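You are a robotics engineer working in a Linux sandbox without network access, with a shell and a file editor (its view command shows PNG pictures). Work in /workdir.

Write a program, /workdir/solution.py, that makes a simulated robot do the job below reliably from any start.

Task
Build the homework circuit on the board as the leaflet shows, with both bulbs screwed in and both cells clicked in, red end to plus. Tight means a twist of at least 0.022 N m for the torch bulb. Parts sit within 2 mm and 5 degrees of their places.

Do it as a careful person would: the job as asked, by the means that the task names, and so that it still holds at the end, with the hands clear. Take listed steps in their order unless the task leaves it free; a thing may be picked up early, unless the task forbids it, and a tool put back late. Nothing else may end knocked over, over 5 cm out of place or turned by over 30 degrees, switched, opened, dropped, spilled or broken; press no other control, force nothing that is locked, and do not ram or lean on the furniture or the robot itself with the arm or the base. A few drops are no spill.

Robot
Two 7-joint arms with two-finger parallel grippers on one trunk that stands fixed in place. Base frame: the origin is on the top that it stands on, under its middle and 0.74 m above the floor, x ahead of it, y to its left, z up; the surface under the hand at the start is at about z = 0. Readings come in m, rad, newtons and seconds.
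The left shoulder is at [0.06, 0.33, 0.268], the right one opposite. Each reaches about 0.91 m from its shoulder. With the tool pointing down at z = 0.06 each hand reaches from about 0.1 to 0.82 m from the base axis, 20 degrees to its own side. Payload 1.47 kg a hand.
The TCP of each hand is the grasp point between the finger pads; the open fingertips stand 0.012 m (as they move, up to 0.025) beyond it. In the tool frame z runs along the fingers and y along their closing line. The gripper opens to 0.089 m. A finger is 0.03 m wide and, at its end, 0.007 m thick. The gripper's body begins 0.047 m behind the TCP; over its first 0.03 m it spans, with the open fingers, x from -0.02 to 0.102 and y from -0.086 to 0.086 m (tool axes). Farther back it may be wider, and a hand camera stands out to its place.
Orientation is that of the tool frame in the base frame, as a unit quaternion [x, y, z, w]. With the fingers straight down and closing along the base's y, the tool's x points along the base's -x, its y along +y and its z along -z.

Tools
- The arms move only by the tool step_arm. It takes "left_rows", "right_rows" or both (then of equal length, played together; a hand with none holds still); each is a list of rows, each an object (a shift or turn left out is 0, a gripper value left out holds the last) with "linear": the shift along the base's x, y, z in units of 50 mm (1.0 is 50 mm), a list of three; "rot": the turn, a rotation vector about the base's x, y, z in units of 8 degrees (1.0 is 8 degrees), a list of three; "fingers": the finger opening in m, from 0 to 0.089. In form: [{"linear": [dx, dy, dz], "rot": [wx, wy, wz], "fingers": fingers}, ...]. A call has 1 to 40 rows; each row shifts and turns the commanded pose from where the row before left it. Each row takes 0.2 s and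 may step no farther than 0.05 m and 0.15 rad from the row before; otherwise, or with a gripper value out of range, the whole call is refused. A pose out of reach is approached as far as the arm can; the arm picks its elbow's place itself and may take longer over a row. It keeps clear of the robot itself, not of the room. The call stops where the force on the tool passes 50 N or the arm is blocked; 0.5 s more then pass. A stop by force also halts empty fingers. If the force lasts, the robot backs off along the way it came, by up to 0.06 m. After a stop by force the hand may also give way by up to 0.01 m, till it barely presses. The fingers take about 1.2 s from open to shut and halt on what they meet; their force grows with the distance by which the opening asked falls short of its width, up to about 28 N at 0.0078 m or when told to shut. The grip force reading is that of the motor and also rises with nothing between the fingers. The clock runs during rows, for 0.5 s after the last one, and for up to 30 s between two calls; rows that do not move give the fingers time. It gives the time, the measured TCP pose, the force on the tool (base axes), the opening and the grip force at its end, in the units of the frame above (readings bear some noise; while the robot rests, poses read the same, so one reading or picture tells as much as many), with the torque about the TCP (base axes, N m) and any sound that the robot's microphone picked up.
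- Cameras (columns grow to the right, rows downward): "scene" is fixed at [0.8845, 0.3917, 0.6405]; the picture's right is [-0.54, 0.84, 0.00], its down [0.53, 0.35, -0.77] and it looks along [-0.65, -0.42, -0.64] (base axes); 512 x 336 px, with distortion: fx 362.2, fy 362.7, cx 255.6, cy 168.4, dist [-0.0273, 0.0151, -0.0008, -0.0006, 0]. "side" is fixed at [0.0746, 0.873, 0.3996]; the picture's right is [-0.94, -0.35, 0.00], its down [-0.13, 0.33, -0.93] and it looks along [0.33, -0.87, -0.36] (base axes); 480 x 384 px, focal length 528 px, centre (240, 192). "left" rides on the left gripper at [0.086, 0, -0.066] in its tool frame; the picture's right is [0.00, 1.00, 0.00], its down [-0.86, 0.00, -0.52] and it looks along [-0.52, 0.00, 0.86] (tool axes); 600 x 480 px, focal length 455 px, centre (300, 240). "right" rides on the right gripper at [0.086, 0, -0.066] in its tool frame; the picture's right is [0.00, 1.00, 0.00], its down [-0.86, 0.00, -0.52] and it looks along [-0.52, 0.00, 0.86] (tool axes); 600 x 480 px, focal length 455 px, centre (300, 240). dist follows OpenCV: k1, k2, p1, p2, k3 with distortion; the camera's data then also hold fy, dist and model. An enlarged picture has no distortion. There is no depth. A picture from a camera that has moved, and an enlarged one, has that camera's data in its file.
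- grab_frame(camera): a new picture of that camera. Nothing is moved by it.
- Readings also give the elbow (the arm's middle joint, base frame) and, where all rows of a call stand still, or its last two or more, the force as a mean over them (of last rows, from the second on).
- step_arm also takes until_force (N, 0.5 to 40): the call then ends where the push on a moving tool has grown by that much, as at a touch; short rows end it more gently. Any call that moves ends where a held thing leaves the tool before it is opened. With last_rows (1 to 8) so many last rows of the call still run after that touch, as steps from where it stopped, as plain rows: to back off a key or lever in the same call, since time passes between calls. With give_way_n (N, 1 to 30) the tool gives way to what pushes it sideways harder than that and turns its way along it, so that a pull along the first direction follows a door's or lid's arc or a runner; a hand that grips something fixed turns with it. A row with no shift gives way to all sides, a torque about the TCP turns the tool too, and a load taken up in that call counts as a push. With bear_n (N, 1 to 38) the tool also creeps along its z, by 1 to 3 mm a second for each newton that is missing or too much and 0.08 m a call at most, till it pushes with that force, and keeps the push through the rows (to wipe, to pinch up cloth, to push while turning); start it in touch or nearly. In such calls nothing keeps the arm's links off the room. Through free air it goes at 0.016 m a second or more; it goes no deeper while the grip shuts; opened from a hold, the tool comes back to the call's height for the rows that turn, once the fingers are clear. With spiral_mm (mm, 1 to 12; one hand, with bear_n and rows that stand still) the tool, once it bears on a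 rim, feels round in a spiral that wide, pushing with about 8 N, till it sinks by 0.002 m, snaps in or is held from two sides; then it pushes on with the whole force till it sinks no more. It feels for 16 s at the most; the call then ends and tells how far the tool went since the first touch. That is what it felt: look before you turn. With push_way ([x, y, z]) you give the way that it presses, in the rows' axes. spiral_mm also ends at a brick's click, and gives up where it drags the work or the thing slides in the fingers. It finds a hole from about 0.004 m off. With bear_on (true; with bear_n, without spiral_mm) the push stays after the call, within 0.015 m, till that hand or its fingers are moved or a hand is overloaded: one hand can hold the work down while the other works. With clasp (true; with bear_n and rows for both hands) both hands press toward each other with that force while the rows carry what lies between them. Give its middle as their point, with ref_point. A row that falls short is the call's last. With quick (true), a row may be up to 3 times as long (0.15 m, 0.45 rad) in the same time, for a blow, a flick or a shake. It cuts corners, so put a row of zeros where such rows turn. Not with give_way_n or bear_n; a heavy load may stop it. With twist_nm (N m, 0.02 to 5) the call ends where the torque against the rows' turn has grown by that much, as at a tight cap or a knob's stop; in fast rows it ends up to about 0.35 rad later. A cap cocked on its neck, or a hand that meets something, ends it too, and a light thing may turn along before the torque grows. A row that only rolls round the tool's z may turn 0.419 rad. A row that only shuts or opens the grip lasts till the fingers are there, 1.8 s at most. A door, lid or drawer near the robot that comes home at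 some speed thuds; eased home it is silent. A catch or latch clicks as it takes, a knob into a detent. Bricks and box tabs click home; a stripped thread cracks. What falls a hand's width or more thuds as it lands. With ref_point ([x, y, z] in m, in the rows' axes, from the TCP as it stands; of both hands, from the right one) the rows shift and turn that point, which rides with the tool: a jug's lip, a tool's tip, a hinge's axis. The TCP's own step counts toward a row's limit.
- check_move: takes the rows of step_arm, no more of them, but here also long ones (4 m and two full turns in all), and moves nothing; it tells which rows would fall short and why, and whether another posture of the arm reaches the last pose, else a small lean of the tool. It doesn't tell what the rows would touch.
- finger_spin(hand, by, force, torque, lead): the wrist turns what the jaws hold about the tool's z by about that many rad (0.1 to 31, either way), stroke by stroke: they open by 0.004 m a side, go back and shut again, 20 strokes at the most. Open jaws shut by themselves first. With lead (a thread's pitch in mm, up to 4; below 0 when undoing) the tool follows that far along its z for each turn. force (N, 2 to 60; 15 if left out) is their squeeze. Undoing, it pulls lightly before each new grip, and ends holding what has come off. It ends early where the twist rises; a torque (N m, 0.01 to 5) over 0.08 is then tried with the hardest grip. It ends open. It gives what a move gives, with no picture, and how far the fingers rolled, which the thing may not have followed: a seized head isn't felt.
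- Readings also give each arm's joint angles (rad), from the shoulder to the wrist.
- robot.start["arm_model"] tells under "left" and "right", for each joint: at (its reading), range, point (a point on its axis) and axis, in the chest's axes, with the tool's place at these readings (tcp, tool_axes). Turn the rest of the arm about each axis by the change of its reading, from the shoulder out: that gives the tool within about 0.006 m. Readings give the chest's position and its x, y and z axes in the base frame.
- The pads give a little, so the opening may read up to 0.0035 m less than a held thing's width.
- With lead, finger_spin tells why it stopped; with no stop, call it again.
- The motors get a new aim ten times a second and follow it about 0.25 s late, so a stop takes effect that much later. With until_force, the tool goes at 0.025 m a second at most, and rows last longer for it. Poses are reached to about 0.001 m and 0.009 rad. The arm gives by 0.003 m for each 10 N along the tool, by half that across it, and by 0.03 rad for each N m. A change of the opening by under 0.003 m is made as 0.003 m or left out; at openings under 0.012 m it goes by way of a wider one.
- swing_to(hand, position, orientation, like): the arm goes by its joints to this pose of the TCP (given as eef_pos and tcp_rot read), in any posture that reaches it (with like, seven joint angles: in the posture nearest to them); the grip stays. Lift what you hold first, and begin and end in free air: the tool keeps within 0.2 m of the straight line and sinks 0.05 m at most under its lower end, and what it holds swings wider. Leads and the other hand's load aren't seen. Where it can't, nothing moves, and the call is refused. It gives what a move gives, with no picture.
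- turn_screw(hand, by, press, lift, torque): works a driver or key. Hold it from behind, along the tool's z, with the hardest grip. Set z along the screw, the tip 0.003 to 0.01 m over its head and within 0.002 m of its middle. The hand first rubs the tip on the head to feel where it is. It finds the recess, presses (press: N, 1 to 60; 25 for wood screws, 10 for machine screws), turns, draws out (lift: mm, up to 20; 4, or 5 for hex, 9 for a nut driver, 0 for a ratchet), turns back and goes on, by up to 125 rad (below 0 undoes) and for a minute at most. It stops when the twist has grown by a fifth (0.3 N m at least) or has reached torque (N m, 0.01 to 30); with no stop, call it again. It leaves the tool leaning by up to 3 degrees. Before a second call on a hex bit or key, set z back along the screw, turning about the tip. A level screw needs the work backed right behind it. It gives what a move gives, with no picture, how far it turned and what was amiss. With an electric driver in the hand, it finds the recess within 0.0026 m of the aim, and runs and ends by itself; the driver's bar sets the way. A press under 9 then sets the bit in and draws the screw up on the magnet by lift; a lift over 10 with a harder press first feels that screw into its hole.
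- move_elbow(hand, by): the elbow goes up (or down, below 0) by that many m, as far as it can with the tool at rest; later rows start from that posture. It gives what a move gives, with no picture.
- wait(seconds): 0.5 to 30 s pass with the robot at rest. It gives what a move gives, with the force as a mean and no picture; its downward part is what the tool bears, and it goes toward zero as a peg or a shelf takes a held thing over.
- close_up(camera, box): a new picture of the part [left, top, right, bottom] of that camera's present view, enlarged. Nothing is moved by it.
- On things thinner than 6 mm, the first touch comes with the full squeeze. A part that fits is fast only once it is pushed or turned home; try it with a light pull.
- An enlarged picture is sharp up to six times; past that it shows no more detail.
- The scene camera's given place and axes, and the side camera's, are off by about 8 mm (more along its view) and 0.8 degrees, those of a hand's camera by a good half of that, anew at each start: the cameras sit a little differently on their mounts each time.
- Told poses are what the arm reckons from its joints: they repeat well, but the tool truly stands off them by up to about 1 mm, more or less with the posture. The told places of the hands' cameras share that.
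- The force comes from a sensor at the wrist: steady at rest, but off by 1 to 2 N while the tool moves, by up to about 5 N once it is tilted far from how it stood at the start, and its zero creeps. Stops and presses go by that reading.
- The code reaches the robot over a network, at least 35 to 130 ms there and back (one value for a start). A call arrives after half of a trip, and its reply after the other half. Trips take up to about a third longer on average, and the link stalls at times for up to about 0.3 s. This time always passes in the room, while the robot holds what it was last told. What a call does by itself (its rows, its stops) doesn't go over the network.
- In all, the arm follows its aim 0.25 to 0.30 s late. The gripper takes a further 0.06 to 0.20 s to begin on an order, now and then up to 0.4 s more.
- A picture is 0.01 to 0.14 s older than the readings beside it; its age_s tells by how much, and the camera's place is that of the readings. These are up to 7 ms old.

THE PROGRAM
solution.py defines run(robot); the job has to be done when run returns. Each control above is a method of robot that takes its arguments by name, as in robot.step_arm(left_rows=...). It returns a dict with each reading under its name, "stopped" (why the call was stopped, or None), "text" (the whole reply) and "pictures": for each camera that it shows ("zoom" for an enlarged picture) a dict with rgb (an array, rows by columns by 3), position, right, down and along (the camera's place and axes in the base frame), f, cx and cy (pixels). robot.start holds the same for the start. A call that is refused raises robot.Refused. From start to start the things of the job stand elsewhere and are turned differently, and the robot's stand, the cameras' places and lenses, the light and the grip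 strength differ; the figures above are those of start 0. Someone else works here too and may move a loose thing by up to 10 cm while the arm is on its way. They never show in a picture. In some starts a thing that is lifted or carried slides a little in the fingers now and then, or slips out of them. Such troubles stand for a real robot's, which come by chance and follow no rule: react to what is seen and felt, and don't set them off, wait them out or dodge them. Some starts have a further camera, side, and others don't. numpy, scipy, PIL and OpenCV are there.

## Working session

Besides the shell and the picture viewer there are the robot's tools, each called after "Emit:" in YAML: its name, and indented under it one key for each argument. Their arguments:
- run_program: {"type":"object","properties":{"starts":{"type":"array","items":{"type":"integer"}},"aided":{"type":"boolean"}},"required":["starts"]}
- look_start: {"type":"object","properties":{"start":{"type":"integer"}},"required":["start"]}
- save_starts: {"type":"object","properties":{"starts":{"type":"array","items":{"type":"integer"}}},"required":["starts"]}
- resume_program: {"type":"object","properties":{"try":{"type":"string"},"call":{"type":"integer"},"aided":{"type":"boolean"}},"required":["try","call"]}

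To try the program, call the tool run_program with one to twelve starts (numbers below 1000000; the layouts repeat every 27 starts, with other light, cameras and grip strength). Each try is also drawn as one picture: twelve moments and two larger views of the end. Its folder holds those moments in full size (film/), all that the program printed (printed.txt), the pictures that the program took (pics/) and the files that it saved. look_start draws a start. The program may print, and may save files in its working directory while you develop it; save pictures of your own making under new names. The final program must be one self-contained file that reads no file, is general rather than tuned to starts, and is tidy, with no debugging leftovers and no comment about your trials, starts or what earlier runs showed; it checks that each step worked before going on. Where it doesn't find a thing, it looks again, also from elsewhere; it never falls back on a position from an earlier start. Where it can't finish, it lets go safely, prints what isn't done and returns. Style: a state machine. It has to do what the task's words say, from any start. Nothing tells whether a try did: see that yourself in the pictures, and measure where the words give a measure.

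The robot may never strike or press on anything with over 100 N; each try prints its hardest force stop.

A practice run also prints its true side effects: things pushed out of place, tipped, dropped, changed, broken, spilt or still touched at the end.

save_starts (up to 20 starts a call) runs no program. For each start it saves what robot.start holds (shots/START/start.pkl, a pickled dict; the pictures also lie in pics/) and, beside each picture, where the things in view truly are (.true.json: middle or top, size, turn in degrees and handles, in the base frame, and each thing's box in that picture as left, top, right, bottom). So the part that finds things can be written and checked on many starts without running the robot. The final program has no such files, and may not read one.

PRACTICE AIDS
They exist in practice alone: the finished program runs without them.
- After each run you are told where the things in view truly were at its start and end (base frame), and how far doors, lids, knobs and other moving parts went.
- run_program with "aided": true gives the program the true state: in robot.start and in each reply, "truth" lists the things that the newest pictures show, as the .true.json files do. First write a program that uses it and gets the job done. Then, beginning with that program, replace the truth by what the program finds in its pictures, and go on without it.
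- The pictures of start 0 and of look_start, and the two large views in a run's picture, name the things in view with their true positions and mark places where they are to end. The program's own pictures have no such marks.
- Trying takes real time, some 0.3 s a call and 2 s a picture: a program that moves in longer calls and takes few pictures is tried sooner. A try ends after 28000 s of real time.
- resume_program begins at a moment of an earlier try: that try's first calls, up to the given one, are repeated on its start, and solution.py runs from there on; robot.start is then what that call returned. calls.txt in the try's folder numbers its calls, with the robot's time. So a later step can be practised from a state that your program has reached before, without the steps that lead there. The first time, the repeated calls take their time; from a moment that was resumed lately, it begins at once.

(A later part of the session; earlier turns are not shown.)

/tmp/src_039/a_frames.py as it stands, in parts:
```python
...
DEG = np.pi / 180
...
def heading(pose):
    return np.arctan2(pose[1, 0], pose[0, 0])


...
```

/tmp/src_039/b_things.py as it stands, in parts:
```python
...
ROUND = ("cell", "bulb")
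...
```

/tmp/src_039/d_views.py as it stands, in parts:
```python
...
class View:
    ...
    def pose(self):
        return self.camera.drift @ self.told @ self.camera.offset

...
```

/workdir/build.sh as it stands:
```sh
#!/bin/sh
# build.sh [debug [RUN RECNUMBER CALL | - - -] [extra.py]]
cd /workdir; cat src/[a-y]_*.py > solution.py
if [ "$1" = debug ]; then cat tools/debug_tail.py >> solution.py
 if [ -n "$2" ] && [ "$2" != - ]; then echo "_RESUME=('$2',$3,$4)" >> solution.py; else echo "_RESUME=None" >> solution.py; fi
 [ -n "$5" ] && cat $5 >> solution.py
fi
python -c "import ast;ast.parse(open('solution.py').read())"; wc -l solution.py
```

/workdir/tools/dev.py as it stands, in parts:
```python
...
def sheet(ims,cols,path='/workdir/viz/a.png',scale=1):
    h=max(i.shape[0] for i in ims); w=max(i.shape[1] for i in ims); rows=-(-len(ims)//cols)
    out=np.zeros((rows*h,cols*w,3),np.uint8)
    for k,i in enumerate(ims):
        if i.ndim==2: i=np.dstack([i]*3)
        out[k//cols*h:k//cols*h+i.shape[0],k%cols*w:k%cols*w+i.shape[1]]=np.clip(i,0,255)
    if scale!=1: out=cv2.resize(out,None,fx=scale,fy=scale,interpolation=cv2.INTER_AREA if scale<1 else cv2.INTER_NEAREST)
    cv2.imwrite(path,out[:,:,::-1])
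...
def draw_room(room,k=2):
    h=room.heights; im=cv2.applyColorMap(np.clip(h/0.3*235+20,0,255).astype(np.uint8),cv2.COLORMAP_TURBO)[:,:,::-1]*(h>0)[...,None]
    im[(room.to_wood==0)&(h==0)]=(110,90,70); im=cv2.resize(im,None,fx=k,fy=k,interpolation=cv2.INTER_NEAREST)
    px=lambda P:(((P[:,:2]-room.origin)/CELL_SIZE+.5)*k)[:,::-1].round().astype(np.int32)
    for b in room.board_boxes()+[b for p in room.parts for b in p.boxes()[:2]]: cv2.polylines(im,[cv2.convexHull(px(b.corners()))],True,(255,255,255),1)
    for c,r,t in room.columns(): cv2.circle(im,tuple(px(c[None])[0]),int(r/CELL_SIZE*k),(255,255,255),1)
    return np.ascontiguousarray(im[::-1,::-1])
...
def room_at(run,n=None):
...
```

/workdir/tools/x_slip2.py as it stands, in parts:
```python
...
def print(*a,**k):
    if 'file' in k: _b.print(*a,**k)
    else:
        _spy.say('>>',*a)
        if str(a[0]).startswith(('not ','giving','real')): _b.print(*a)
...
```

```bash
cd /workdir; cat src/j_scout.py; cat tools/dev.py; cat tools/debug_tail.py
```

```text
# ---------------------------------------------------------------------------------------------------------------------
# Looking about
# ---------------------------------------------------------------------------------------------------------------------

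BEARINGS = np.array([0, 120, 240, 60, 180, 300]) * DEG
GIVE = (0, 0.1, -0.1, 0.2, 0.3)
SWEEPS = 4
CLOSE_REACHES = (0.004, 0.002, 0.001, 0.001)
STEADY_SPREAD = np.array([0.0003, 0.0005, 0.00003, 0.0005, 0.0005, 0.0005])
SLID_SPREAD = np.array([0.003, 0.0005, 0.002, 0.0005, 0.03, 0.0005])


class Scout:
    """Takes the hand cameras about the table and keeps the room up to date with what they show."""

    def __init__(self, robot, room):
        self.robot, self.room = robot, room
        self.board_fits, self.look_alikes, self.circles = [], [], 0

    def rough_board(self):
        """The board's rough pose from the first camera that shows it, or None."""
        for name in sorted(self.robot.start["pictures"], key=lambda name: name != "scene"):
            for picture in (self.robot.start["pictures"][name], self.robot.grab_frame(camera=name)["pictures"][name]):
                pose, score = find_board(View(picture, Camera()))
                if score > 0.45:
                    return pose
        return None

    def view(self, arm, target, eye, roll=None, give=GIVE):
        """A view of the target from about this eye, which may give toward the arm's base, or None."""
        toward = unit((arm.chain.shoulder - target) * (1, 1, 0))
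        eyes = [(eye + toward * way, 6 * abs(way)) for way in give]
        rolls = np.arange(0, 360, 30) * DEG if roll is None else roll + np.arange(-30, 31, 15) * DEG
        if not arm.aim_camera(eyes, target, rolls):
            return None
        if arm.gap < 0.08 and arm.clearance(arm.posture[None], WIDE_OPEN)[0] > 0.01:
            arm.set_fingers(WIDE_OPEN)
        return arm.look()

    def views(self, sights):
        """Views for these (target, eye), each by the nearer arm or else by the farther one."""
        def rank(target):
            return sorted(self.room.arms, key=lambda arm: np.linalg.norm(arm.chain.shoulder - target))

        taken = []
        for target, eye in sorted(sights, key=lambda sight: rank(sight[0])[0] is not self.room.busy):
            view = next(filter(None, (self.view(arm, target, eye) for arm in rank(target))), None)
            taken += [view] if view else []
        return taken

    def board_views(self, arm, distance, height, fit, give):
        """Fits of the board in up to three views that are turned well apart."""
        middle, fits = self.room.board[:3, 3], []
        for bearing in BEARINGS:
            view = len(fits) < 3 and self.view(arm, middle, beside(middle, bearing, distance, height), bearing, give)
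            fits += filter(None, [view and fit(view)])
        return fits

    def recalibrate(self):
        self.room.board = calibrate(self.board_fits)
        for arm in self.room.arms:
            arm.allow_for_drift()

    def calibrate_from_afar(self):
        self.board_fits = []
        for arm in self.room.arms:
            fits = self.board_views(arm, 0.1, 0.46, lambda view: sight_board(view, self.room.board), GIVE)
            if len(fits) < 2:
                raise Trouble(f"the {arm.hand} camera did not see the board well enough")
            self.board_fits += fits
        self.recalibrate()
        return [fit.edges[0].view for fit in self.board_fits]

    def calibrate_closely(self):
        for arm in sorted(self.room.arms, key=lambda arm: arm is not self.room.busy):
            self.board_fits += self.board_views(arm, 0.1, 0.17, self.board_in, (0,))
        self.recalibrate()

    def board_in(self, view, held=()):
        """The board's fit in a close view, or None if too little of it shows."""
        hiders = [box for part in [*self.room.parts, *held] for box in part.boxes()]
        fit = fit_board(view, self.room.board, [0.002] * 3 + [0.005] * 3, CLOSE_REACHES, hiders)
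        return fit if fit.share > 0.6 else None

    def sweep(self, round_):
        """Views that cover the table about the board, from other places in each round."""
        middle, odd = self.room.board[1, 3], round_ % 2
        columns = middle + (np.arange(5 - odd) - 2 + odd / 2) * 0.22
        rows = (0.12, 0.42) if odd else (0.1, 0.32, 0.53)
        targets = [np.array([x, y, 0]) for index, y in enumerate(columns) for x in rows[::(-1) ** index]]
        sights = [(target, beside(target, 2.0 * round_, 0.05 * round_, 0.5)) for target in targets]
        if round_ == 0:
            sights += [(np.array([0.5, y, 0]), np.array([0.72, y, 0.48])) for y in columns[1:-1]]
        return self.views(sights)

    def circle(self, place, distance=0.1, height=0.3):
        """Views of one place from all round, from other sides each time."""
        self.circles += 1
        return self.views([(place, beside(place, bearing + 0.8 * self.circles, distance, height))
                           for bearing in BEARINGS[:3]])

    def missing(self):
        return NEEDED - Counter(part.kind for part in self.room.parts)

    def hiders(self, part=None):
        """The boxes of the cradles' ends and of the parts other than this one."""
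        return ([box for other in self.room.parts if other is not part for box in other.boxes()]
                + [box.moved(self.room.board) for box in CRADLE_WALLS])

    def confirmed(self, part, views):
        """A part that was found lying anyhow, as close views from the side show it, or None if they show none."""
        close, hiders = self.circle(part.pose[:3, 3], 0.13, 0.2), self.hiders(part)
        views = close + [view for view in views if view.shows(view.project(part.pose[:3, 3]), 15)][:3]
        fit = fit_rolled(part.kind, views, part.pose, hiders)
        sure, _, seen = seen_part(part.kind, fit, hiders)
        if sure > 0.6 and (len(close) < 2 or sureness(part.kind, fit, hiders)[:len(close)].max() > 0.6):
            return seen
        self.look_alikes += part.boxes()
        return None

    def add_parts(self, views, tumbled, strict=True):
        """Puts the missing parts that these views show into the room, and tells whether all are there now."""
        for level, kind in itertools.product((0.0, 0.014), self.missing()):
            fit_at = fit_lying if not tumbled else fit_fallen_bulb if kind == "bulb" else fit_tumbled
            least = 0.85 if strict and kind == "bulb" else 0.65
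            known = self.hiders() + self.look_alikes
            found = find_parts(kind, self.missing()[kind], views, known, level, fit_at, least)
            self.room.parts += filter(None, [self.confirmed(part, views) if tumbled else part for part in found])
        return not self.missing()

    def complete(self, views, first_round, tumbled):
        """Adds to the views till they show every part."""
        self.look_alikes = []
        for round_ in range(first_round, SWEEPS):
            if self.add_parts(views, tumbled, strict=round_ < 2):
                return True
            views += self.sweep(round_)
        return self.add_parts(views, tumbled=True, strict=False)

    def part_in(self, view, part, pose, spread):
        """A part's pose as a close view shows it, or None if it is not about at the pose."""
        hiders = self.hiders(part)
        fit = fit_part(part.kind, [view], pose, spread, CLOSE_REACHES, hiders)
        return fit.pose if sureness(part.kind, fit, hiders)[0] > 0.55 else None

    def height_in(self, slot, views):
        """How far above its final pose the views show a slot's part, or None unless most show it in the slot."""
        heights = []
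        for view in views:
            fit = self.board_in(view)
            seat = (fit.pose if fit else self.room.board) @ slot.pose
            spread = np.append(abs(seat[:3, :3].T) @ (0.0003, 0.0003, 0.004), [0.005] * 3)
            pose = self.part_in(view, slot.part or Part(slot.kind, seat), shift(z=slot.entry / 2) @ seat, spread)
            if pose is not None and np.linalg.norm((pose - seat)[:2, 3]) < 0.002 and (pose - seat)[2, 3] > -0.004:
                heights.append((pose - seat)[2, 3])
        return np.median(heights) if len(heights) > len(views) / 2 else None


def hold_in(view, kind, hold):
    """A held part's pose in the tool frame. The pads keep it in their plane, but it may have slid and pitched."""
    steady = fit_part(kind, [view], view.tool @ hold, STEADY_SPREAD, (0.002, 0.001))
    spread = np.append(SLID_SPREAD[0], STEADY_SPREAD[1:]) if kind == "bulb" else SLID_SPREAD
    slid = fit_part(kind, [view], view.tool @ hold, spread, (0.008, 0.005, 0.002, 0.001))
    return inverse(view.tool) @ (slid if slid.hits()[0] > 1.15 * steady.hits()[0] + 3 else steady).pose


import glob, pickle, time, json, os, sys
_src=''.join(open(f).read() for f in sorted(glob.glob('/workdir/src/[a-y]_*.py')))
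open('/tmp/_built.py','w').write(_src)
exec(compile(_src,'/tmp/_built.py','exec'))
np.set_printoptions(precision=3,suppress=True,linewidth=200)
def start_of(st): return pickle.load(open(f'/workdir/shots/{st}/start.pkl','rb'))
def sheet(ims,cols,path='/workdir/viz/a.png',scale=1):
    h=max(i.shape[0] for i in ims); w=max(i.shape[1] for i in ims); rows=-(-len(ims)//cols)
    out=np.zeros((rows*h,cols*w,3),np.uint8)
    for k,i in enumerate(ims):
        if i.ndim==2: i=np.dstack([i]*3)
        out[k//cols*h:k//cols*h+i.shape[0],k%cols*w:k%cols*w+i.shape[1]]=np.clip(i,0,255)
    if scale!=1: out=cv2.resize(out,None,fx=scale,fy=scale,interpolation=cv2.INTER_AREA if scale<1 else cv2.INTER_NEAREST)
    cv2.imwrite(path,out[:,:,::-1])
SURV=[f for f in sorted(glob.glob('/workdir/runs/01[2-9]_*/survey.pkl'))]
def load_survey(f,cal=True):
    d=pickle.load(open(f,'rb')); cams={'left':Camera(),'right':Camera()}
    d['views']=[View(r['pic'],cams[r['hand']],r['gap']) for r in d['rec']]; d['cams']=cams; d['name']=f.split('/')[-2]
    tr={}
    for r in d['rec']:
        t=r['truth']
        for x in (t if isinstance(t,list) else t['things'] if t else []): tr[x['name'],tuple(x['centre'])]=x
    d['truth']=list(tr.values())
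    if cal:
        c=f.replace('survey.pkl','cal.pkl')
        if os.path.exists(c) and cal!='redo':
            d['board'],o=pickle.load(open(c,'rb'))
            for h in cams: cams[h].offset,cams[h].gains=o[h]
        else:
            o=calibrate(d['views'],d['B']); d['board']=o[0] if isinstance(o,tuple) else o; d['found']=o
            pickle.dump((d['board'],{h:(cams[h].offset,cams[h].gains) for h in cams}),open(c,'wb'))
    return d
KIND={'blue link':'link','red switch block':'switch','green resistor block':'resistor','yellow bulb holder':'holder','red-tipped cell':'cell','torch bulb':'bulb'}
def truth_pose(t):
    k=KIND[t['name']]; c=np.array(t['centre'],float)
    if k in('cell','bulb'): return shift(*c)@turn(z=t['yaw']*DEG)
    return shift(c[0],c[1],c[2]-t['size'][2]/2+0.008)@turn(z=t['yaw']*DEG)
def draw_fit(fit,i=0,size=360,pad=0.25,pts=None):
    e=fit.edges[i]; v=e.view; p=v.project(apply(fit.pose,e.points if pts is None else pts))
    if not len(p): p=v.project(fit.pose[None,:3,3])+[[-30,-30],[30,30]]
    c=(p.min(0)+p.max(0))/2; r=np.ptp(p,axis=0).max()*(0.5+pad)+3; k=size/(2*r)
    im=cv2.warpAffine(v.rgb,np.array([[k,0,-(c[0]-r)*k],[0,k,-(c[1]-r)*k]]),(size,size),flags=cv2.INTER_CUBIC)
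    im=(255*(im/255)**0.7).astype(np.uint8)
    p=v.project(apply(fit.pose,e.points)); m=e.misses(fit.pose)
    for a,n,mm in zip(p,e.normals,m):
        A=((a-c+r)*k*16).astype(int); Bq=((a-n*mm-c+r)*k*16).astype(int)
        cv2.line(im,tuple(A),tuple(Bq),(255,0,255),1,cv2.LINE_AA,4); cv2.circle(im,tuple(A),16,(0,255,0) if abs(mm)<1.3 else (255,255,255),-1,cv2.LINE_AA,4)
    cv2.putText(im,'%.2f'%fit.share,(2,14),0,0.5,(255,255,0),1)
    return im
class FakeRobot:
    class Refused(Exception): pass
    def __init__(s,start): s.start=start
def draw_room(room,k=2):
    h=room.heights; im=cv2.applyColorMap(np.clip(h/0.3*235+20,0,255).astype(np.uint8),cv2.COLORMAP_TURBO)[:,:,::-1]*(h>0)[...,None]
    im[(room.to_wood==0)&(h==0)]=(110,90,70); im=cv2.resize(im,None,fx=k,fy=k,interpolation=cv2.INTER_NEAREST)
    px=lambda P:(((P[:,:2]-room.origin)/CELL_SIZE+.5)*k)[:,::-1].round().astype(np.int32)
    for b in room.board_boxes()+[b for p in room.parts for b in p.boxes()[:2]]: cv2.polylines(im,[cv2.convexHull(px(b.corners()))],True,(255,255,255),1)
    for c,r,t in room.columns(): cv2.circle(im,tuple(px(c[None])[0]),int(r/CELL_SIZE*k),(255,255,255),1)
    return np.ascontiguousarray(im[::-1,::-1])
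def room_of(f):
    d=load_survey(f); room=Room(); rb=FakeRobot(d['start']); arms=[Arm(rb,h,room) for h in ('left','right')]
    room.expect(d['board']); room.parts=[Part(*a) for a in pickle.load(open(f.replace('survey.pkl','parts.pkl'),'rb'))][:13]
    room.carve(d['views']); return d,room
def rec(run,n):
    d=pickle.load(open(f'/workdir/runs/{run}/rec/{n:04d}.pkl','rb')); h=d['cam']
    d['view']=View(d['pic'],Camera(*d['cams'][h]),d['gaps'][h]) if h in d['cams'] else View(d['pic'],Camera()); return d
def recs(run,*states):
    out=[]
    for f in sorted(glob.glob(f'/workdir/runs/{run}/rec/0*.pkl')):
        d=rec(run,int(f[-8:-4]))
        if not states or d['state'] in states: out.append(d)
    return out
def crop(view,centre,r,size=400,gamma=0.7):
    c=view.project(np.asarray(centre)); k=size/(2*r)
    im=cv2.warpAffine(view.rgb,np.array([[k,0,-(c[0]-r)*k],[0,k,-(c[1]-r)*k]]),(size,size),flags=cv2.INTER_CUBIC)
    return (255*(im/255)**gamma).astype(np.uint8),(lambda P:(view.project(P)-c+r)*k)
def room_at(run,n=None):
    r=pickle.load(open(f'/workdir/runs/{run}/rec/room.pkl','rb')); st=pickle.load(open(f'/workdir/runs/{run}/rec/start.pkl','rb'))
    room=Room(); rb=FakeRobot(st); arms=[Arm(rb,h,room) for h in ('left','right')]
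    room.expect(r['board']); room.origin=r['origin']; room.places=room.origin+np.moveaxis(np.mgrid[:275,:400],0,-1)*CELL_SIZE; room.heights=r['heights']; room.to_wood=r['to_wood']; room.measure()
    if 'votes' in r:
        import zlib; room.free,room.blocked,room.lighter=pickle.loads(zlib.decompress(r['votes']))
    room.parts=[Part(*p) for p in (r['parts'] if n is None else rec(run,n)['parts'])]
    for a,q in zip(arms,r['rests']): a.rest=q; a.reply=dict(a.reply); a.reply[a.hand+'_joint angles']=q
    return room

def surveys(extra=()):
    """(name, views, truth) for all surveys at hand"""
    for f in SURV:
        if '013' in f:
            d=load_survey(f); yield d['name'],d['views'],d['truth']
    for run in extra:
        R=[r for r in recs(run,'survey')]; cams=recs(run,'approach')[0]['cams']; cams={h:Camera(*c) for h,c in cams.items()}
        V=[View(r['pic'],cams[r['cam']],r['gaps'][r['cam']]) for r in R]; tr={}
        for r in R:
            for x in r['truth'] or []: tr[x['name'],tuple(x['centre'])]=x
        yield run,[v for v in V if v.eye[2]>0.3],list(tr.values())
def falls():
    for f in sorted(glob.glob('/workdir/runs/026_*/rec/falls.pkl')):
        run=f.split('/')[-3]; ns=[int(x[-8:-4]) for x in sorted(glob.glob(f'/workdir/runs/{run}/rec/0*.pkl'))]
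        for k,d in enumerate(pickle.load(open(f,'rb'))):
            n0,n1,n2=d['n']; d['run']=run; d['name']='%s.%d'%(run[9:],k)
            d['wide']=[rec(run,n) for n in ns if n0<n<=n1]; d['close']=[rec(run,n) for n in ns if n1<n<=n2]
            yield d
def resurvey(run,*more):
    A=recs(run,'approach')[0]; cams={h:Camera(*c) for h,c in A['cams'].items()}
    V=[View(r['pic'],cams[r['cam']],r['gaps'][r['cam']]) for r in recs(run,'survey')]; V=[v for v in V if v.eye[2]>.3]
    room=room_at(run); room.parts=[Part(*p) for p in A['parts']]; room.expect(room.board); room.carve(V)
    if more: room.carve([r['view'] for r in recs(run,*more)])
    return room


# ---- DEBUG ----
import zlib as _z, pickle as _pk, time as _tm, os as _os
_KIND={'blue link':'link','red switch block':'switch','green resistor block':'resistor','yellow bulb holder':'holder','red-tipped cell':'cell','torch bulb':'bulb'}
class _Spy:
    def __init__(s,robot):
        s.r=robot; s.start=robot.start; s.Refused=robot.Refused; s.n=0; s.job=None; s.state=''; s.log=open('log.txt','w',buffering=1); s.t0=_tm.time(); s.truth=None; s.pics=0
        _os.makedirs('rec',exist_ok=True); _pk.dump(dict(robot.start),open('rec/start.pkl','wb'))
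    def say(s,*a): print(*a,file=s.log)
    def __getattr__(s,name):
        def f(**k):
            s.n+=1
            try: r=getattr(s.r,name)(**k)
            except s.Refused as e:
                s.say(s.n,name,'REFUSED',e,{a:np.round(b,3).tolist() for a,b in k.items() if a in('position','like')},'from',s.job.arm.posture.tolist(),'self',_selfroom(s.job.arm,k['like']) if 'like' in k else '')
                s.n-=1; raise
            j=s.job
            if name=='check_move': s.say(s.n,name,r['text'][:20],r['text'][-150:]); return r
            if name in('grab_frame','close_up'):
                s.truth=r.get('truth'); s.pics+=1
                m=j.move
                _pk.dump(dict(n=s.n,state=s.state,cam=k['camera'],pic=list(r['pictures'].values())[0],truth=s.truth,hold=j.hold,board=j.room.board,
                    cams={a.hand:(a.camera.offset,a.camera.gains,a.camera.mount.copy(),a.camera.drift) for a in j.arms},gaps={a.hand:a.gap for a in j.arms},tools={a.hand:a.tool for a in j.arms},aims={a.hand:a.aim for a in j.arms},postures={a.hand:a.posture for a in j.arms},
                    parts=[(p.kind,p.pose) for p in j.room.parts],part=m and (m.part.kind,m.part.pose),goal=getattr(m,'goal',None),grip=tuple(vars(m.grip).values()) if hasattr(m,'grip') else None),open('rec/%04d.pkl'%s.n,'wb'))
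                s.say(s.n,name,k['camera'])
            else:
                h=k.get('hand') or ('left' if 'left_rows' in k else 'right')
                o={a:b for a,b in k.items() if a not in('hand','position','orientation','like','left_rows','right_rows')}
                heard=[l for l in r['text'].split('\n') if l.startswith('heard') or 'since the first' in l or 'rolled' in l or 'strokes' in l]
                if name=='swing_to':
                    sr=_selfroom(j.arm,k['like']); dq=abs(r[h+'_joint angles']-np.array(k['like'])).max()
                    if min(sr)<0.018 or dq>0.1: s.say(s.n,'swing',h[0],np.round(k['position'],3),'self',sr,'dq %.2f'%dq)
                if name not in('swing_to','wait') or r['stopped'] or heard:
                    s.say(s.n,name,h[0],len(k.get(h+'_rows',())),o or '',np.round(r[h+'_eef_pos'],4).tolist(),'F',np.round(r[h+'_contact_force'],1).tolist(),'gap',r[h+'_finger_gap'],r[h+'_gripper_force'],r['stopped'] or '',*heard)
            return r
        return f
def _selfroom(arm,q):
    c,r=arm.chain.balls(np.array([q]),hand_balls(arm.gap)); c=c[0]
    d=np.linalg.norm(c[LOWER_ARM,None]-c[UPPER_ARM],axis=-1)-r[LOWER_ARM,None]-r[UPPER_ARM]
    return [round(float(x),3) for x in (arm.room.fixed_clearance(c[8:],r[8:]).min(),d.min())]
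def print(*a,**k):
    import builtins
    if 'file' not in k: _spy.say('>>',*a)
    builtins.print(*a,**k)
def _true(kind,near):
    t=_spy.truth
    c=[x for x in (t or []) if _KIND.get(x['name'])==kind]
    return min(c,key=lambda x:np.linalg.norm(np.array(x['centre'])-near),default=None)
def _wrap_state(name):
    g=getattr(Job,name)
    def f(self):
        _spy.state=name; m=self.move
        _spy.say('==',name,'t=%.0f'%(_tm.time()-_spy.t0),*([m.part.kind,m.arm.hand,m.grip,'slot' if m.slot else 'TABLE','cost %.1f'%m.cost,np.round(m.part.pose[:3,3],3),'->',np.round(m.goal[:3,3],3)] if name=='approach' else [m.part.kind,m.arm.hand,'DRAG' if m.presses else 'PUSH',np.round(m.part.pose[:3,3],3),np.round(m.stroke,3),'tool',np.round(m.start.tool[:3,3],3),np.round(m.start.tool[:3,2],2)] if name=='shove' else []))
        if name=='choose' and not _os.path.exists('rec/room.pkl'): _dump_room(self)
        return g(self)
    f.__name__=name; setattr(Job,name,f)
for _n in 'get_bearings survey choose shove approach search grasp carry lay_down align insert check screw recover finish inspect put_aside press make_room let_down'.split():
    if hasattr(Job,_n): _wrap_state(_n)
_fp=fit_part
def fit_part(kind,views,pose,*a,**k):
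    fit=_fp(kind,views,pose,*a,**k)
    if _spy.state not in('survey','search','inspect'):
        d=inverse(pose)@fit.pose; t=_true(kind,fit.pose[:3,3])
        _spy.say('   part',kind,'hits %d/%d sure %.2f'%(fit.hits()[0],fit.edges[0].sought,sureness(kind,fit,*a[2:3])[0]),'moved',np.round(d[:3,3]*1000,1),np.round(rotation_vector(d)/DEG,1),*(['err',np.round((fit.pose[:3,3]-t['centre']+(0,0,{'switch':.0055,'resistor':.0033,'holder':.005}.get(kind,0)))*1000,1),'yaw %.1f/%s'%(heading(fit.pose)/DEG,t['yaw'])] if t else []))
    return fit
_fb=fit_board
def fit_board(view,pose,*a,**k):
    fit=_fb(view,pose,*a,**k); d=inverse(pose)@fit.pose
    if _spy.state not in('inspect',): _spy.say('   board share %.2f n %d'%(fit.share,fit.edges[0].sought),'moved',np.round(d[:3,3]*1000,1),np.round(rotation_vector(d)/DEG,2))
    return fit
_cal=calibrate
def calibrate(fits):
    b=_cal(fits); _spy.say('   calibrated',np.round(b[:3,3],4),round(heading(b)/DEG,2),[(np.round(a.camera.offset[:3,3]*1000,1),np.round(rotation_vector(a.camera.offset)/DEG,2),np.round(a.camera.drift[:2,3]*1000,1)) for a in _spy.job.arms],np.round([np.median(abs(f.edges[0].misses(b))) for f in fits],1)); return b
def _dump_room(job): _pk.dump(dict(heights=job.room.heights,to_wood=job.room.to_wood,votes=_z.compress(_pk.dumps((job.room.free,job.room.blocked,job.room.lighter)),1),origin=job.room.origin,board=job.room.board,parts=[(p.kind,p.pose) for p in job.room.parts],rests=[a.rest for a in job.arms]),open('rec/room.pkl','wb'))
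_hi=Scout.height_in
def _height_in(self,slot,views):
    h=_hi(self,slot,views); _spy.say('   height',slot.kind,h and round(h*1000,1)); return h
Scout.height_in=_height_in
def run(robot):
    global _spy
    _spy=_Spy(robot)
    if _RESUME:
        base='/workdir/runs/%s/rec/'%_RESUME[0]; ld=lambda f:_pk.load(open(base+f,'rb')); _spy.start=ld('start.pkl'); _pk.dump(_spy.start,open('rec/start.pkl','wb'))
    job=_spy.job=Job(_spy)
    if _RESUME:
        r=ld('room.pkl'); d=ld('%04d.pkl'%_RESUME[1]); room=job.room; room.expect(r['board']); room.heights=r['heights']; room.to_wood=r['to_wood']; room.measure()
        if 'votes' in r: room.free,room.blocked,room.lighter=_pk.loads(_z.decompress(r['votes']))
        room.origin=r['origin']
        room.parts=[Part(*p) for p in d['parts']]; job.surveyed=True; _spy.n=_RESUME[2]
        for a,q in zip(job.arms,r['rests']):
            a.rest=q; a.reply=robot.start if a.hand+'_eef_pos' in robot.start else robot.wait(seconds=0.5); a.aim=a.tool; a.camera=Camera(*d["cams"][a.hand],readings=20*(len(d["cams"][a.hand])>2)); a.allow_for_drift()
            if abs(a.posture-q).max()>0.1: room.busy=a
        for sl in job.slots:
            for p in room.parts:
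                if p.kind==sl.kind and np.linalg.norm(p.pose[:3,3]-(room.board@sl.pose)[:3,3])<0.006: sl.part=p; sl.done=True
        job.get_bearings=_START(job) if '_START' in globals() else job.choose
    try: job.run()
    finally:
        _dump_room(job)
    print('real %.0f s, %d calls, %d pictures'%(_tm.time()-_spy.t0,_spy.n,_spy.pics))
```

```bash
cd /workdir; ./build.sh debug
```

```text
2490 solution.py
```

Emit:
run_program:
  starts: [1007,56791]

```text
start 1007: the program ran to its end; ended at 1329 s after 779 calls; force stops 0; side effects: none; picture: runs/040_start1007/film.png
truly, at the start (base frame, m): blue link middle [0.163, 0.008, 0.008], turned 42.0 degrees; blue link middle [0.391, 0.273, 0.008], turned 28.0 degrees; blue link middle [0.197, 0.336, 0.008], turned -145.0 degrees; blue link middle [0.219, 0.275, 0.008], turned -179.0 degrees; blue link middle [0.141, 0.151, 0.008], turned 23.0 degrees; red switch block middle [0.116, 0.068, 0.014], turned 3.0 degrees; green resistor block middle [0.458, 0.292, 0.011], turned 60.0 degrees; yellow bulb holder middle [0.125, -0.133, 0.013], turned -99.0 degrees; yellow bulb holder middle [0.222, -0.269, 0.013], turned 141.0 degrees; torch bulb middle [0.228, -0.188, 0.007], turned 164.0 degrees; red-tipped cell middle [0.18, -0.077, 0.007], turned 147.0 degrees; torch bulb middle [0.486, -0.093, 0.007], turned -103.0 degrees; red-tipped cell middle [0.442, -0.033, 0.007], turned -117.0 degrees; circuit leaflet middle [0.616, 0.036, 0.133], turned -91.0 degrees; bulb and cell rack middle [0.395, -0.173, 0.007], turned -90.0 degrees; wooden push knob middle [0.365, 0.475, 0.017], turned -90.0 degrees
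truly, at the end (base frame, m): blue link middle [0.315, 0.14, 0.02], turned 90.0 degrees; blue link middle [0.35, 0.175, 0.02], turned 0.0 degrees; blue link middle [0.35, -0.035, 0.02], turned -180.0 degrees; blue link middle [0.315, 0.0, 0.02], turned -90.0 degrees; blue link middle [0.28, 0.105, 0.02], turned 0.0 degrees; red switch block middle [0.385, 0.0, 0.026], turned 90.0 degrees; green resistor block middle [0.28, 0.035, 0.023], turned -180.0 degrees; yellow bulb holder middle [0.245, 0.07, 0.025], turned 90.0 degrees; yellow bulb holder middle [0.315, 0.07, 0.025], turned -90.0 degrees; torch bulb middle [0.228, -0.188, 0.007], turned 164.0 degrees; red-tipped cell middle [0.385, 0.14, 0.023], turned -90.0 degrees; torch bulb middle [0.486, -0.093, 0.007], turned -103.0 degrees; red-tipped cell middle [0.385, 0.07, 0.023], turned -90.0 degrees; steel barrel middle [0.245, 0.565, 0.045], turned -90.0 degrees; white piston middle [0.34, 0.565, 0.066], turned -90.0 degrees
the fingers did not get hold of the link
there is no way yet to fill the bulb at (-0.070, 0.000) on the board
there is no way yet to fill the bulb at (-0.070, 0.000) on the board
there is no way yet to fill the bulb at (-0.070, 0.000) on the board
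there is no way yet to fill the bulb at (-0.070, 0.000) on the board
there is no way yet to fill the bulb at (-0.070, 0.000) on the board
there is no way yet to fill the bulb at (-0.070, 0.000) on the board
there is no way yet to fill the bulb at (-0.070, 0.000) on the board
there is no way yet to fill the bulb at (-0.070, 0.000) on the board
there is no way yet to fill the bulb at (-0.070, 0.000) on the board
there is no way yet to fill the bulb at (-0.070, 0.000) on the board
giving up after too many setbacks in a row
not done: the bulb at (0.000, 0.000) on the board
not done: the bulb at (-0.070, 0.000) on the board
real 1383 s, 779 calls, 149 pictures

start 56791: the program ran to its end; ended at 1207 s after 703 calls; force stops 0; side effects: none; picture: runs/040_start56791/film.png
truly, at the start (base frame, m): blue link middle [0.411, 0.302, 0.008], turned -164.0 degrees; blue link middle [0.167, -0.048, 0.008], turned 60.0 degrees; blue link middle [0.206, 0.284, 0.008], turned 63.0 degrees; blue link middle [0.474, 0.235, 0.008], turned -116.0 degrees; blue link middle [0.484, 0.38, 0.008], turned 102.0 degrees; red switch block middle [0.229, -0.214, 0.014], turned 8.0 degrees; green resistor block middle [0.312, 0.267, 0.011], turned -124.0 degrees; yellow bulb holder middle [0.138, -0.119, 0.013], turned 41.0 degrees; yellow bulb holder middle [0.294, -0.27, 0.013], turned -59.0 degrees; torch bulb middle [0.424, 0.024, 0.007], turned -19.0 degrees; red-tipped cell middle [0.308, -0.115, 0.007], turned -64.0 degrees; torch bulb middle [0.395, -0.263, 0.007], turned 106.0 degrees; red-tipped cell middle [0.196, 0.089, 0.007], turned -90.0 degrees; circuit leaflet middle [0.598, -0.027, 0.133], turned -91.0 degrees; wooden push knob middle [0.365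, 0.475, 0.017], turned -90.0 degrees; white piston middle [0.34, 0.565, 0.066], turned -90.0 degrees
truly, at the end (base frame, m): blue link middle [0.315, 0.14, 0.02], turned 90.0 degrees; blue link middle [0.315, 0.0, 0.02], turned -90.0 degrees; blue link middle [0.35, -0.035, 0.02], turned 0.0 degrees; blue link middle [0.35, 0.175, 0.02], turned 180.0 degrees; blue link middle [0.28, 0.105, 0.02], turned 0.0 degrees; red switch block middle [0.385, -0.001, 0.026], turned -90.0 degrees; green resistor block middle [0.28, 0.035, 0.023], turned -180.0 degrees; yellow bulb holder middle [0.245, 0.07, 0.025], turned -90.0 degrees; yellow bulb holder middle [0.315, 0.07, 0.025], turned -90.0 degrees; torch bulb middle [0.424, 0.024, 0.007], turned -19.0 degrees; red-tipped cell middle [0.385, 0.07, 0.023], turned -90.0 degrees; torch bulb middle [0.395, -0.263, 0.007], turned 106.0 degrees; red-tipped cell middle [0.196, 0.089, 0.007], turned -90.0 degrees; steel barrel middle [0.245, 0.565, 0.045], turned -90.0 degrees; white piston middle [0.34, 0.565, 0.066], turned -90.0 degrees
there is no way yet to fill the bulb at (-0.070, 0.000) on the board
there is no way yet to fill the bulb at (-0.070, 0.000) on the board
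there is no way yet to fill the bulb at (-0.070, 0.000) on the board
there is no way yet to fill the bulb at (-0.070, 0.000) on the board
there is no way yet to fill the bulb at (-0.070, 0.000) on the board
there is no way yet to fill the bulb at (-0.070, 0.000) on the board
there is no way yet to fill the bulb at (-0.070, 0.000) on the board
there is no way yet to fill the bulb at (-0.070, 0.000) on the board
there is no way yet to fill the bulb at (-0.070, 0.000) on the board
there is no way yet to fill the bulb at (-0.070, 0.000) on the board
giving up after too many setbacks in a row
not done: the cell at (0.070, 0.070) on the board
not done: the bulb at (0.000, 0.000) on the board
not done: the bulb at (-0.070, 0.000) on the board
real 1262 s, 703 calls, 135 pictures
```

```bash
cd /workdir/tools; cat > /tmp/d1.py <<'E'
from dev import *
ims=[]
for run in ('040_start1007','040_start56791','038_start172'):
    room=room_at(run); ims.append(draw_room(room,2))
    print(run,[(p.kind,np.round(p.pose[:3,3],3).tolist(),round(heading(p.pose)/DEG),p.raised,p.tipped) for p in room.parts if p.kind in ROUND])
sheet(ims,2)
E
PYTHONPATH=. python /tmp/d1.py; ls /workdir/runs | grep -E "start(143|172)$"
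```

```text
034_start143
038_start172Traceback (most recent call last):
  File "/tmp/d1.py", line 1, in <module>
    from dev import *
  File "/workdir/tools/dev.py", line 4, in <module>
    exec(compile(_src,'/tmp/_built.py','exec'))
    ~~~~^^^^^^^^^^^^^^^^^^^^^^^^^^^^^^^^^^^^^^^
  File "/tmp/_built.py", line 12, in <module>
    import cv2
ModuleNotFoundError: No module named 'cv2'
```

View /workdir/viz/a.png

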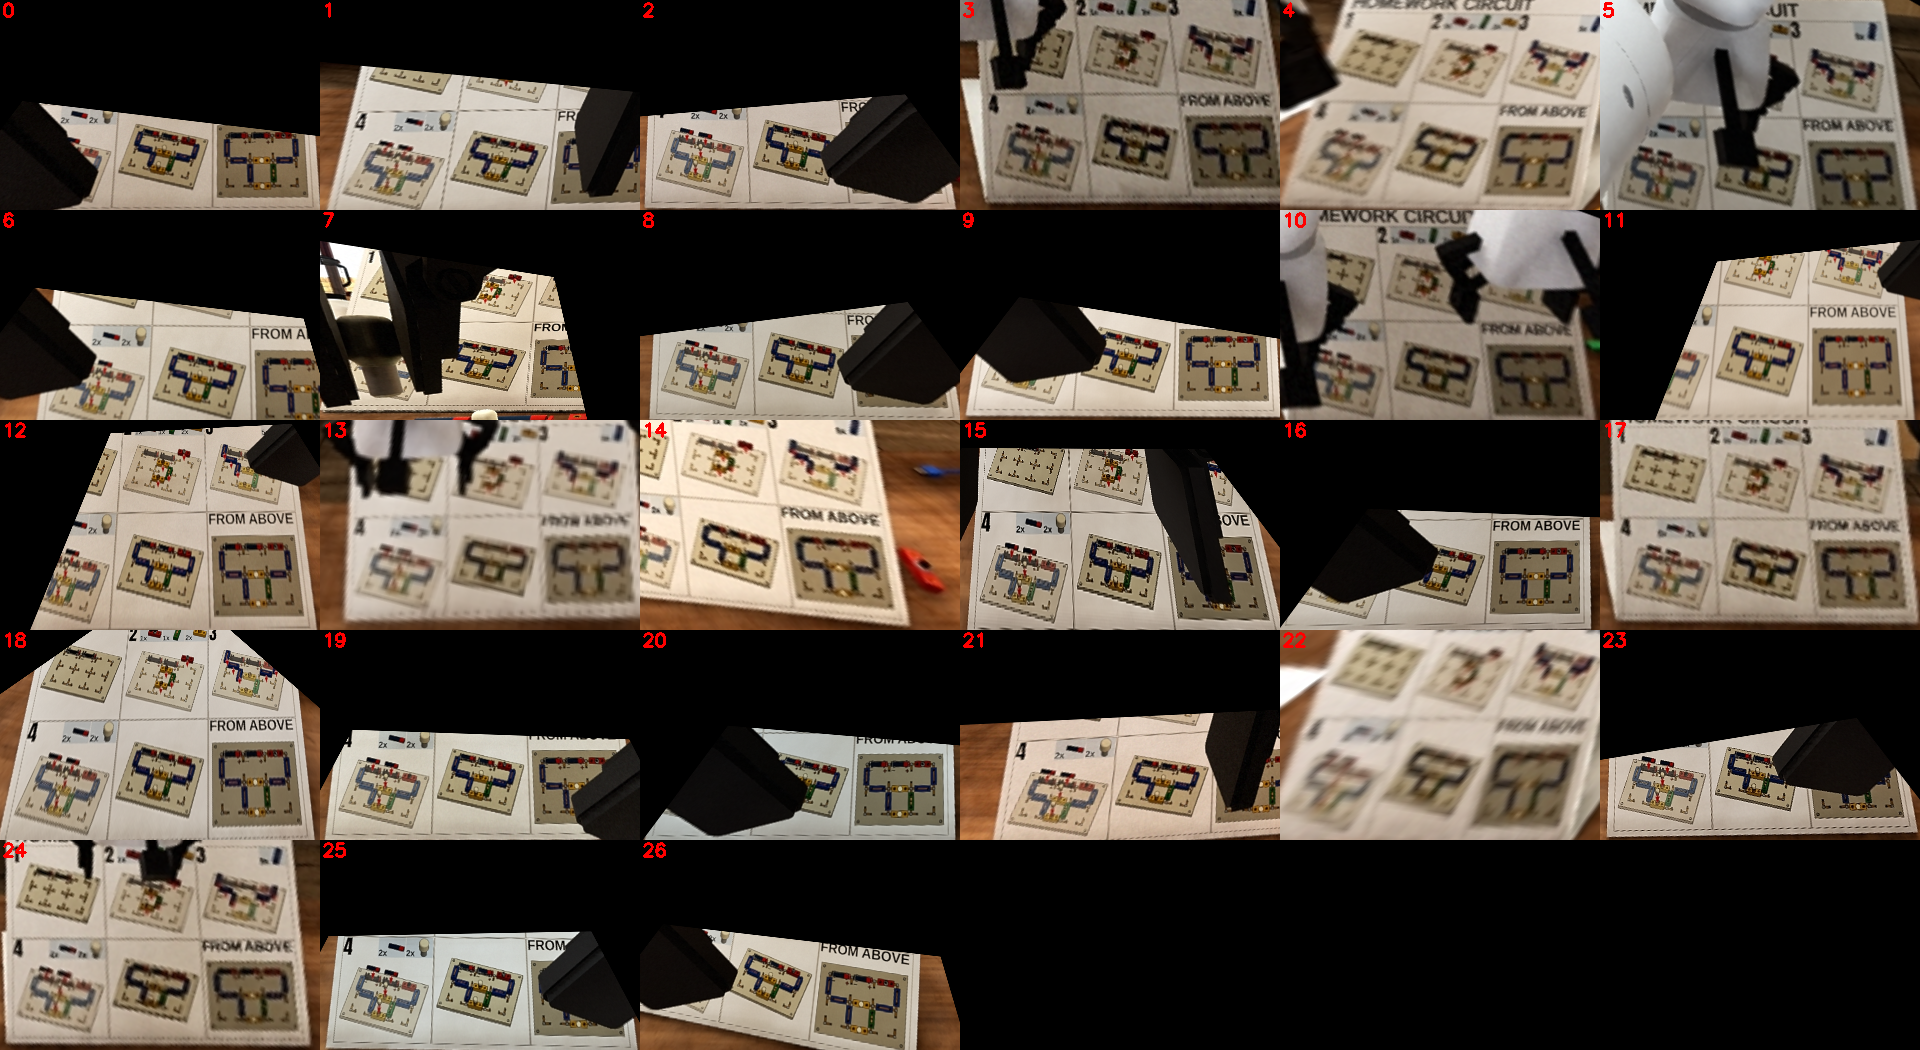

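```bash
cd /workdir/tools; sed -i '1i import sys; sys.path.insert(0,"/workdir/tools")' /tmp/d1.py; python /tmp/d1.py
```

```text
040_start1007 [('cell', [0.385, 0.07, 0.023], -90, np.True_, False), ('cell', [0.385, 0.14, 0.023], -90, np.True_, False), ('bulb', [0.227, -0.182, 0.007], -87, np.False_, False), ('bulb', [0.48, -0.094, 0.007], 7, np.False_, False)]
040_start56791 [('cell', [0.196, 0.09, 0.007], -90, np.False_, False), ('cell', [0.385, 0.071, 0.023], -90, np.True_, False), ('bulb', [0.399, -0.258, 0.007], -145, np.False_, False), ('bulb', [0.424, 0.019, 0.007], 91, np.False_, False)]
038_start172 [('cell', [0.385, 0.07, 0.023], -90, np.True_, False), ('cell', [0.385, 0.14, 0.023], -90, np.True_, False), ('bulb', [0.315, 0.07, 0.048], 0, np.True_, False), ('bulb', [0.245, 0.07, 0.048], 0, np.True_, False)]
```

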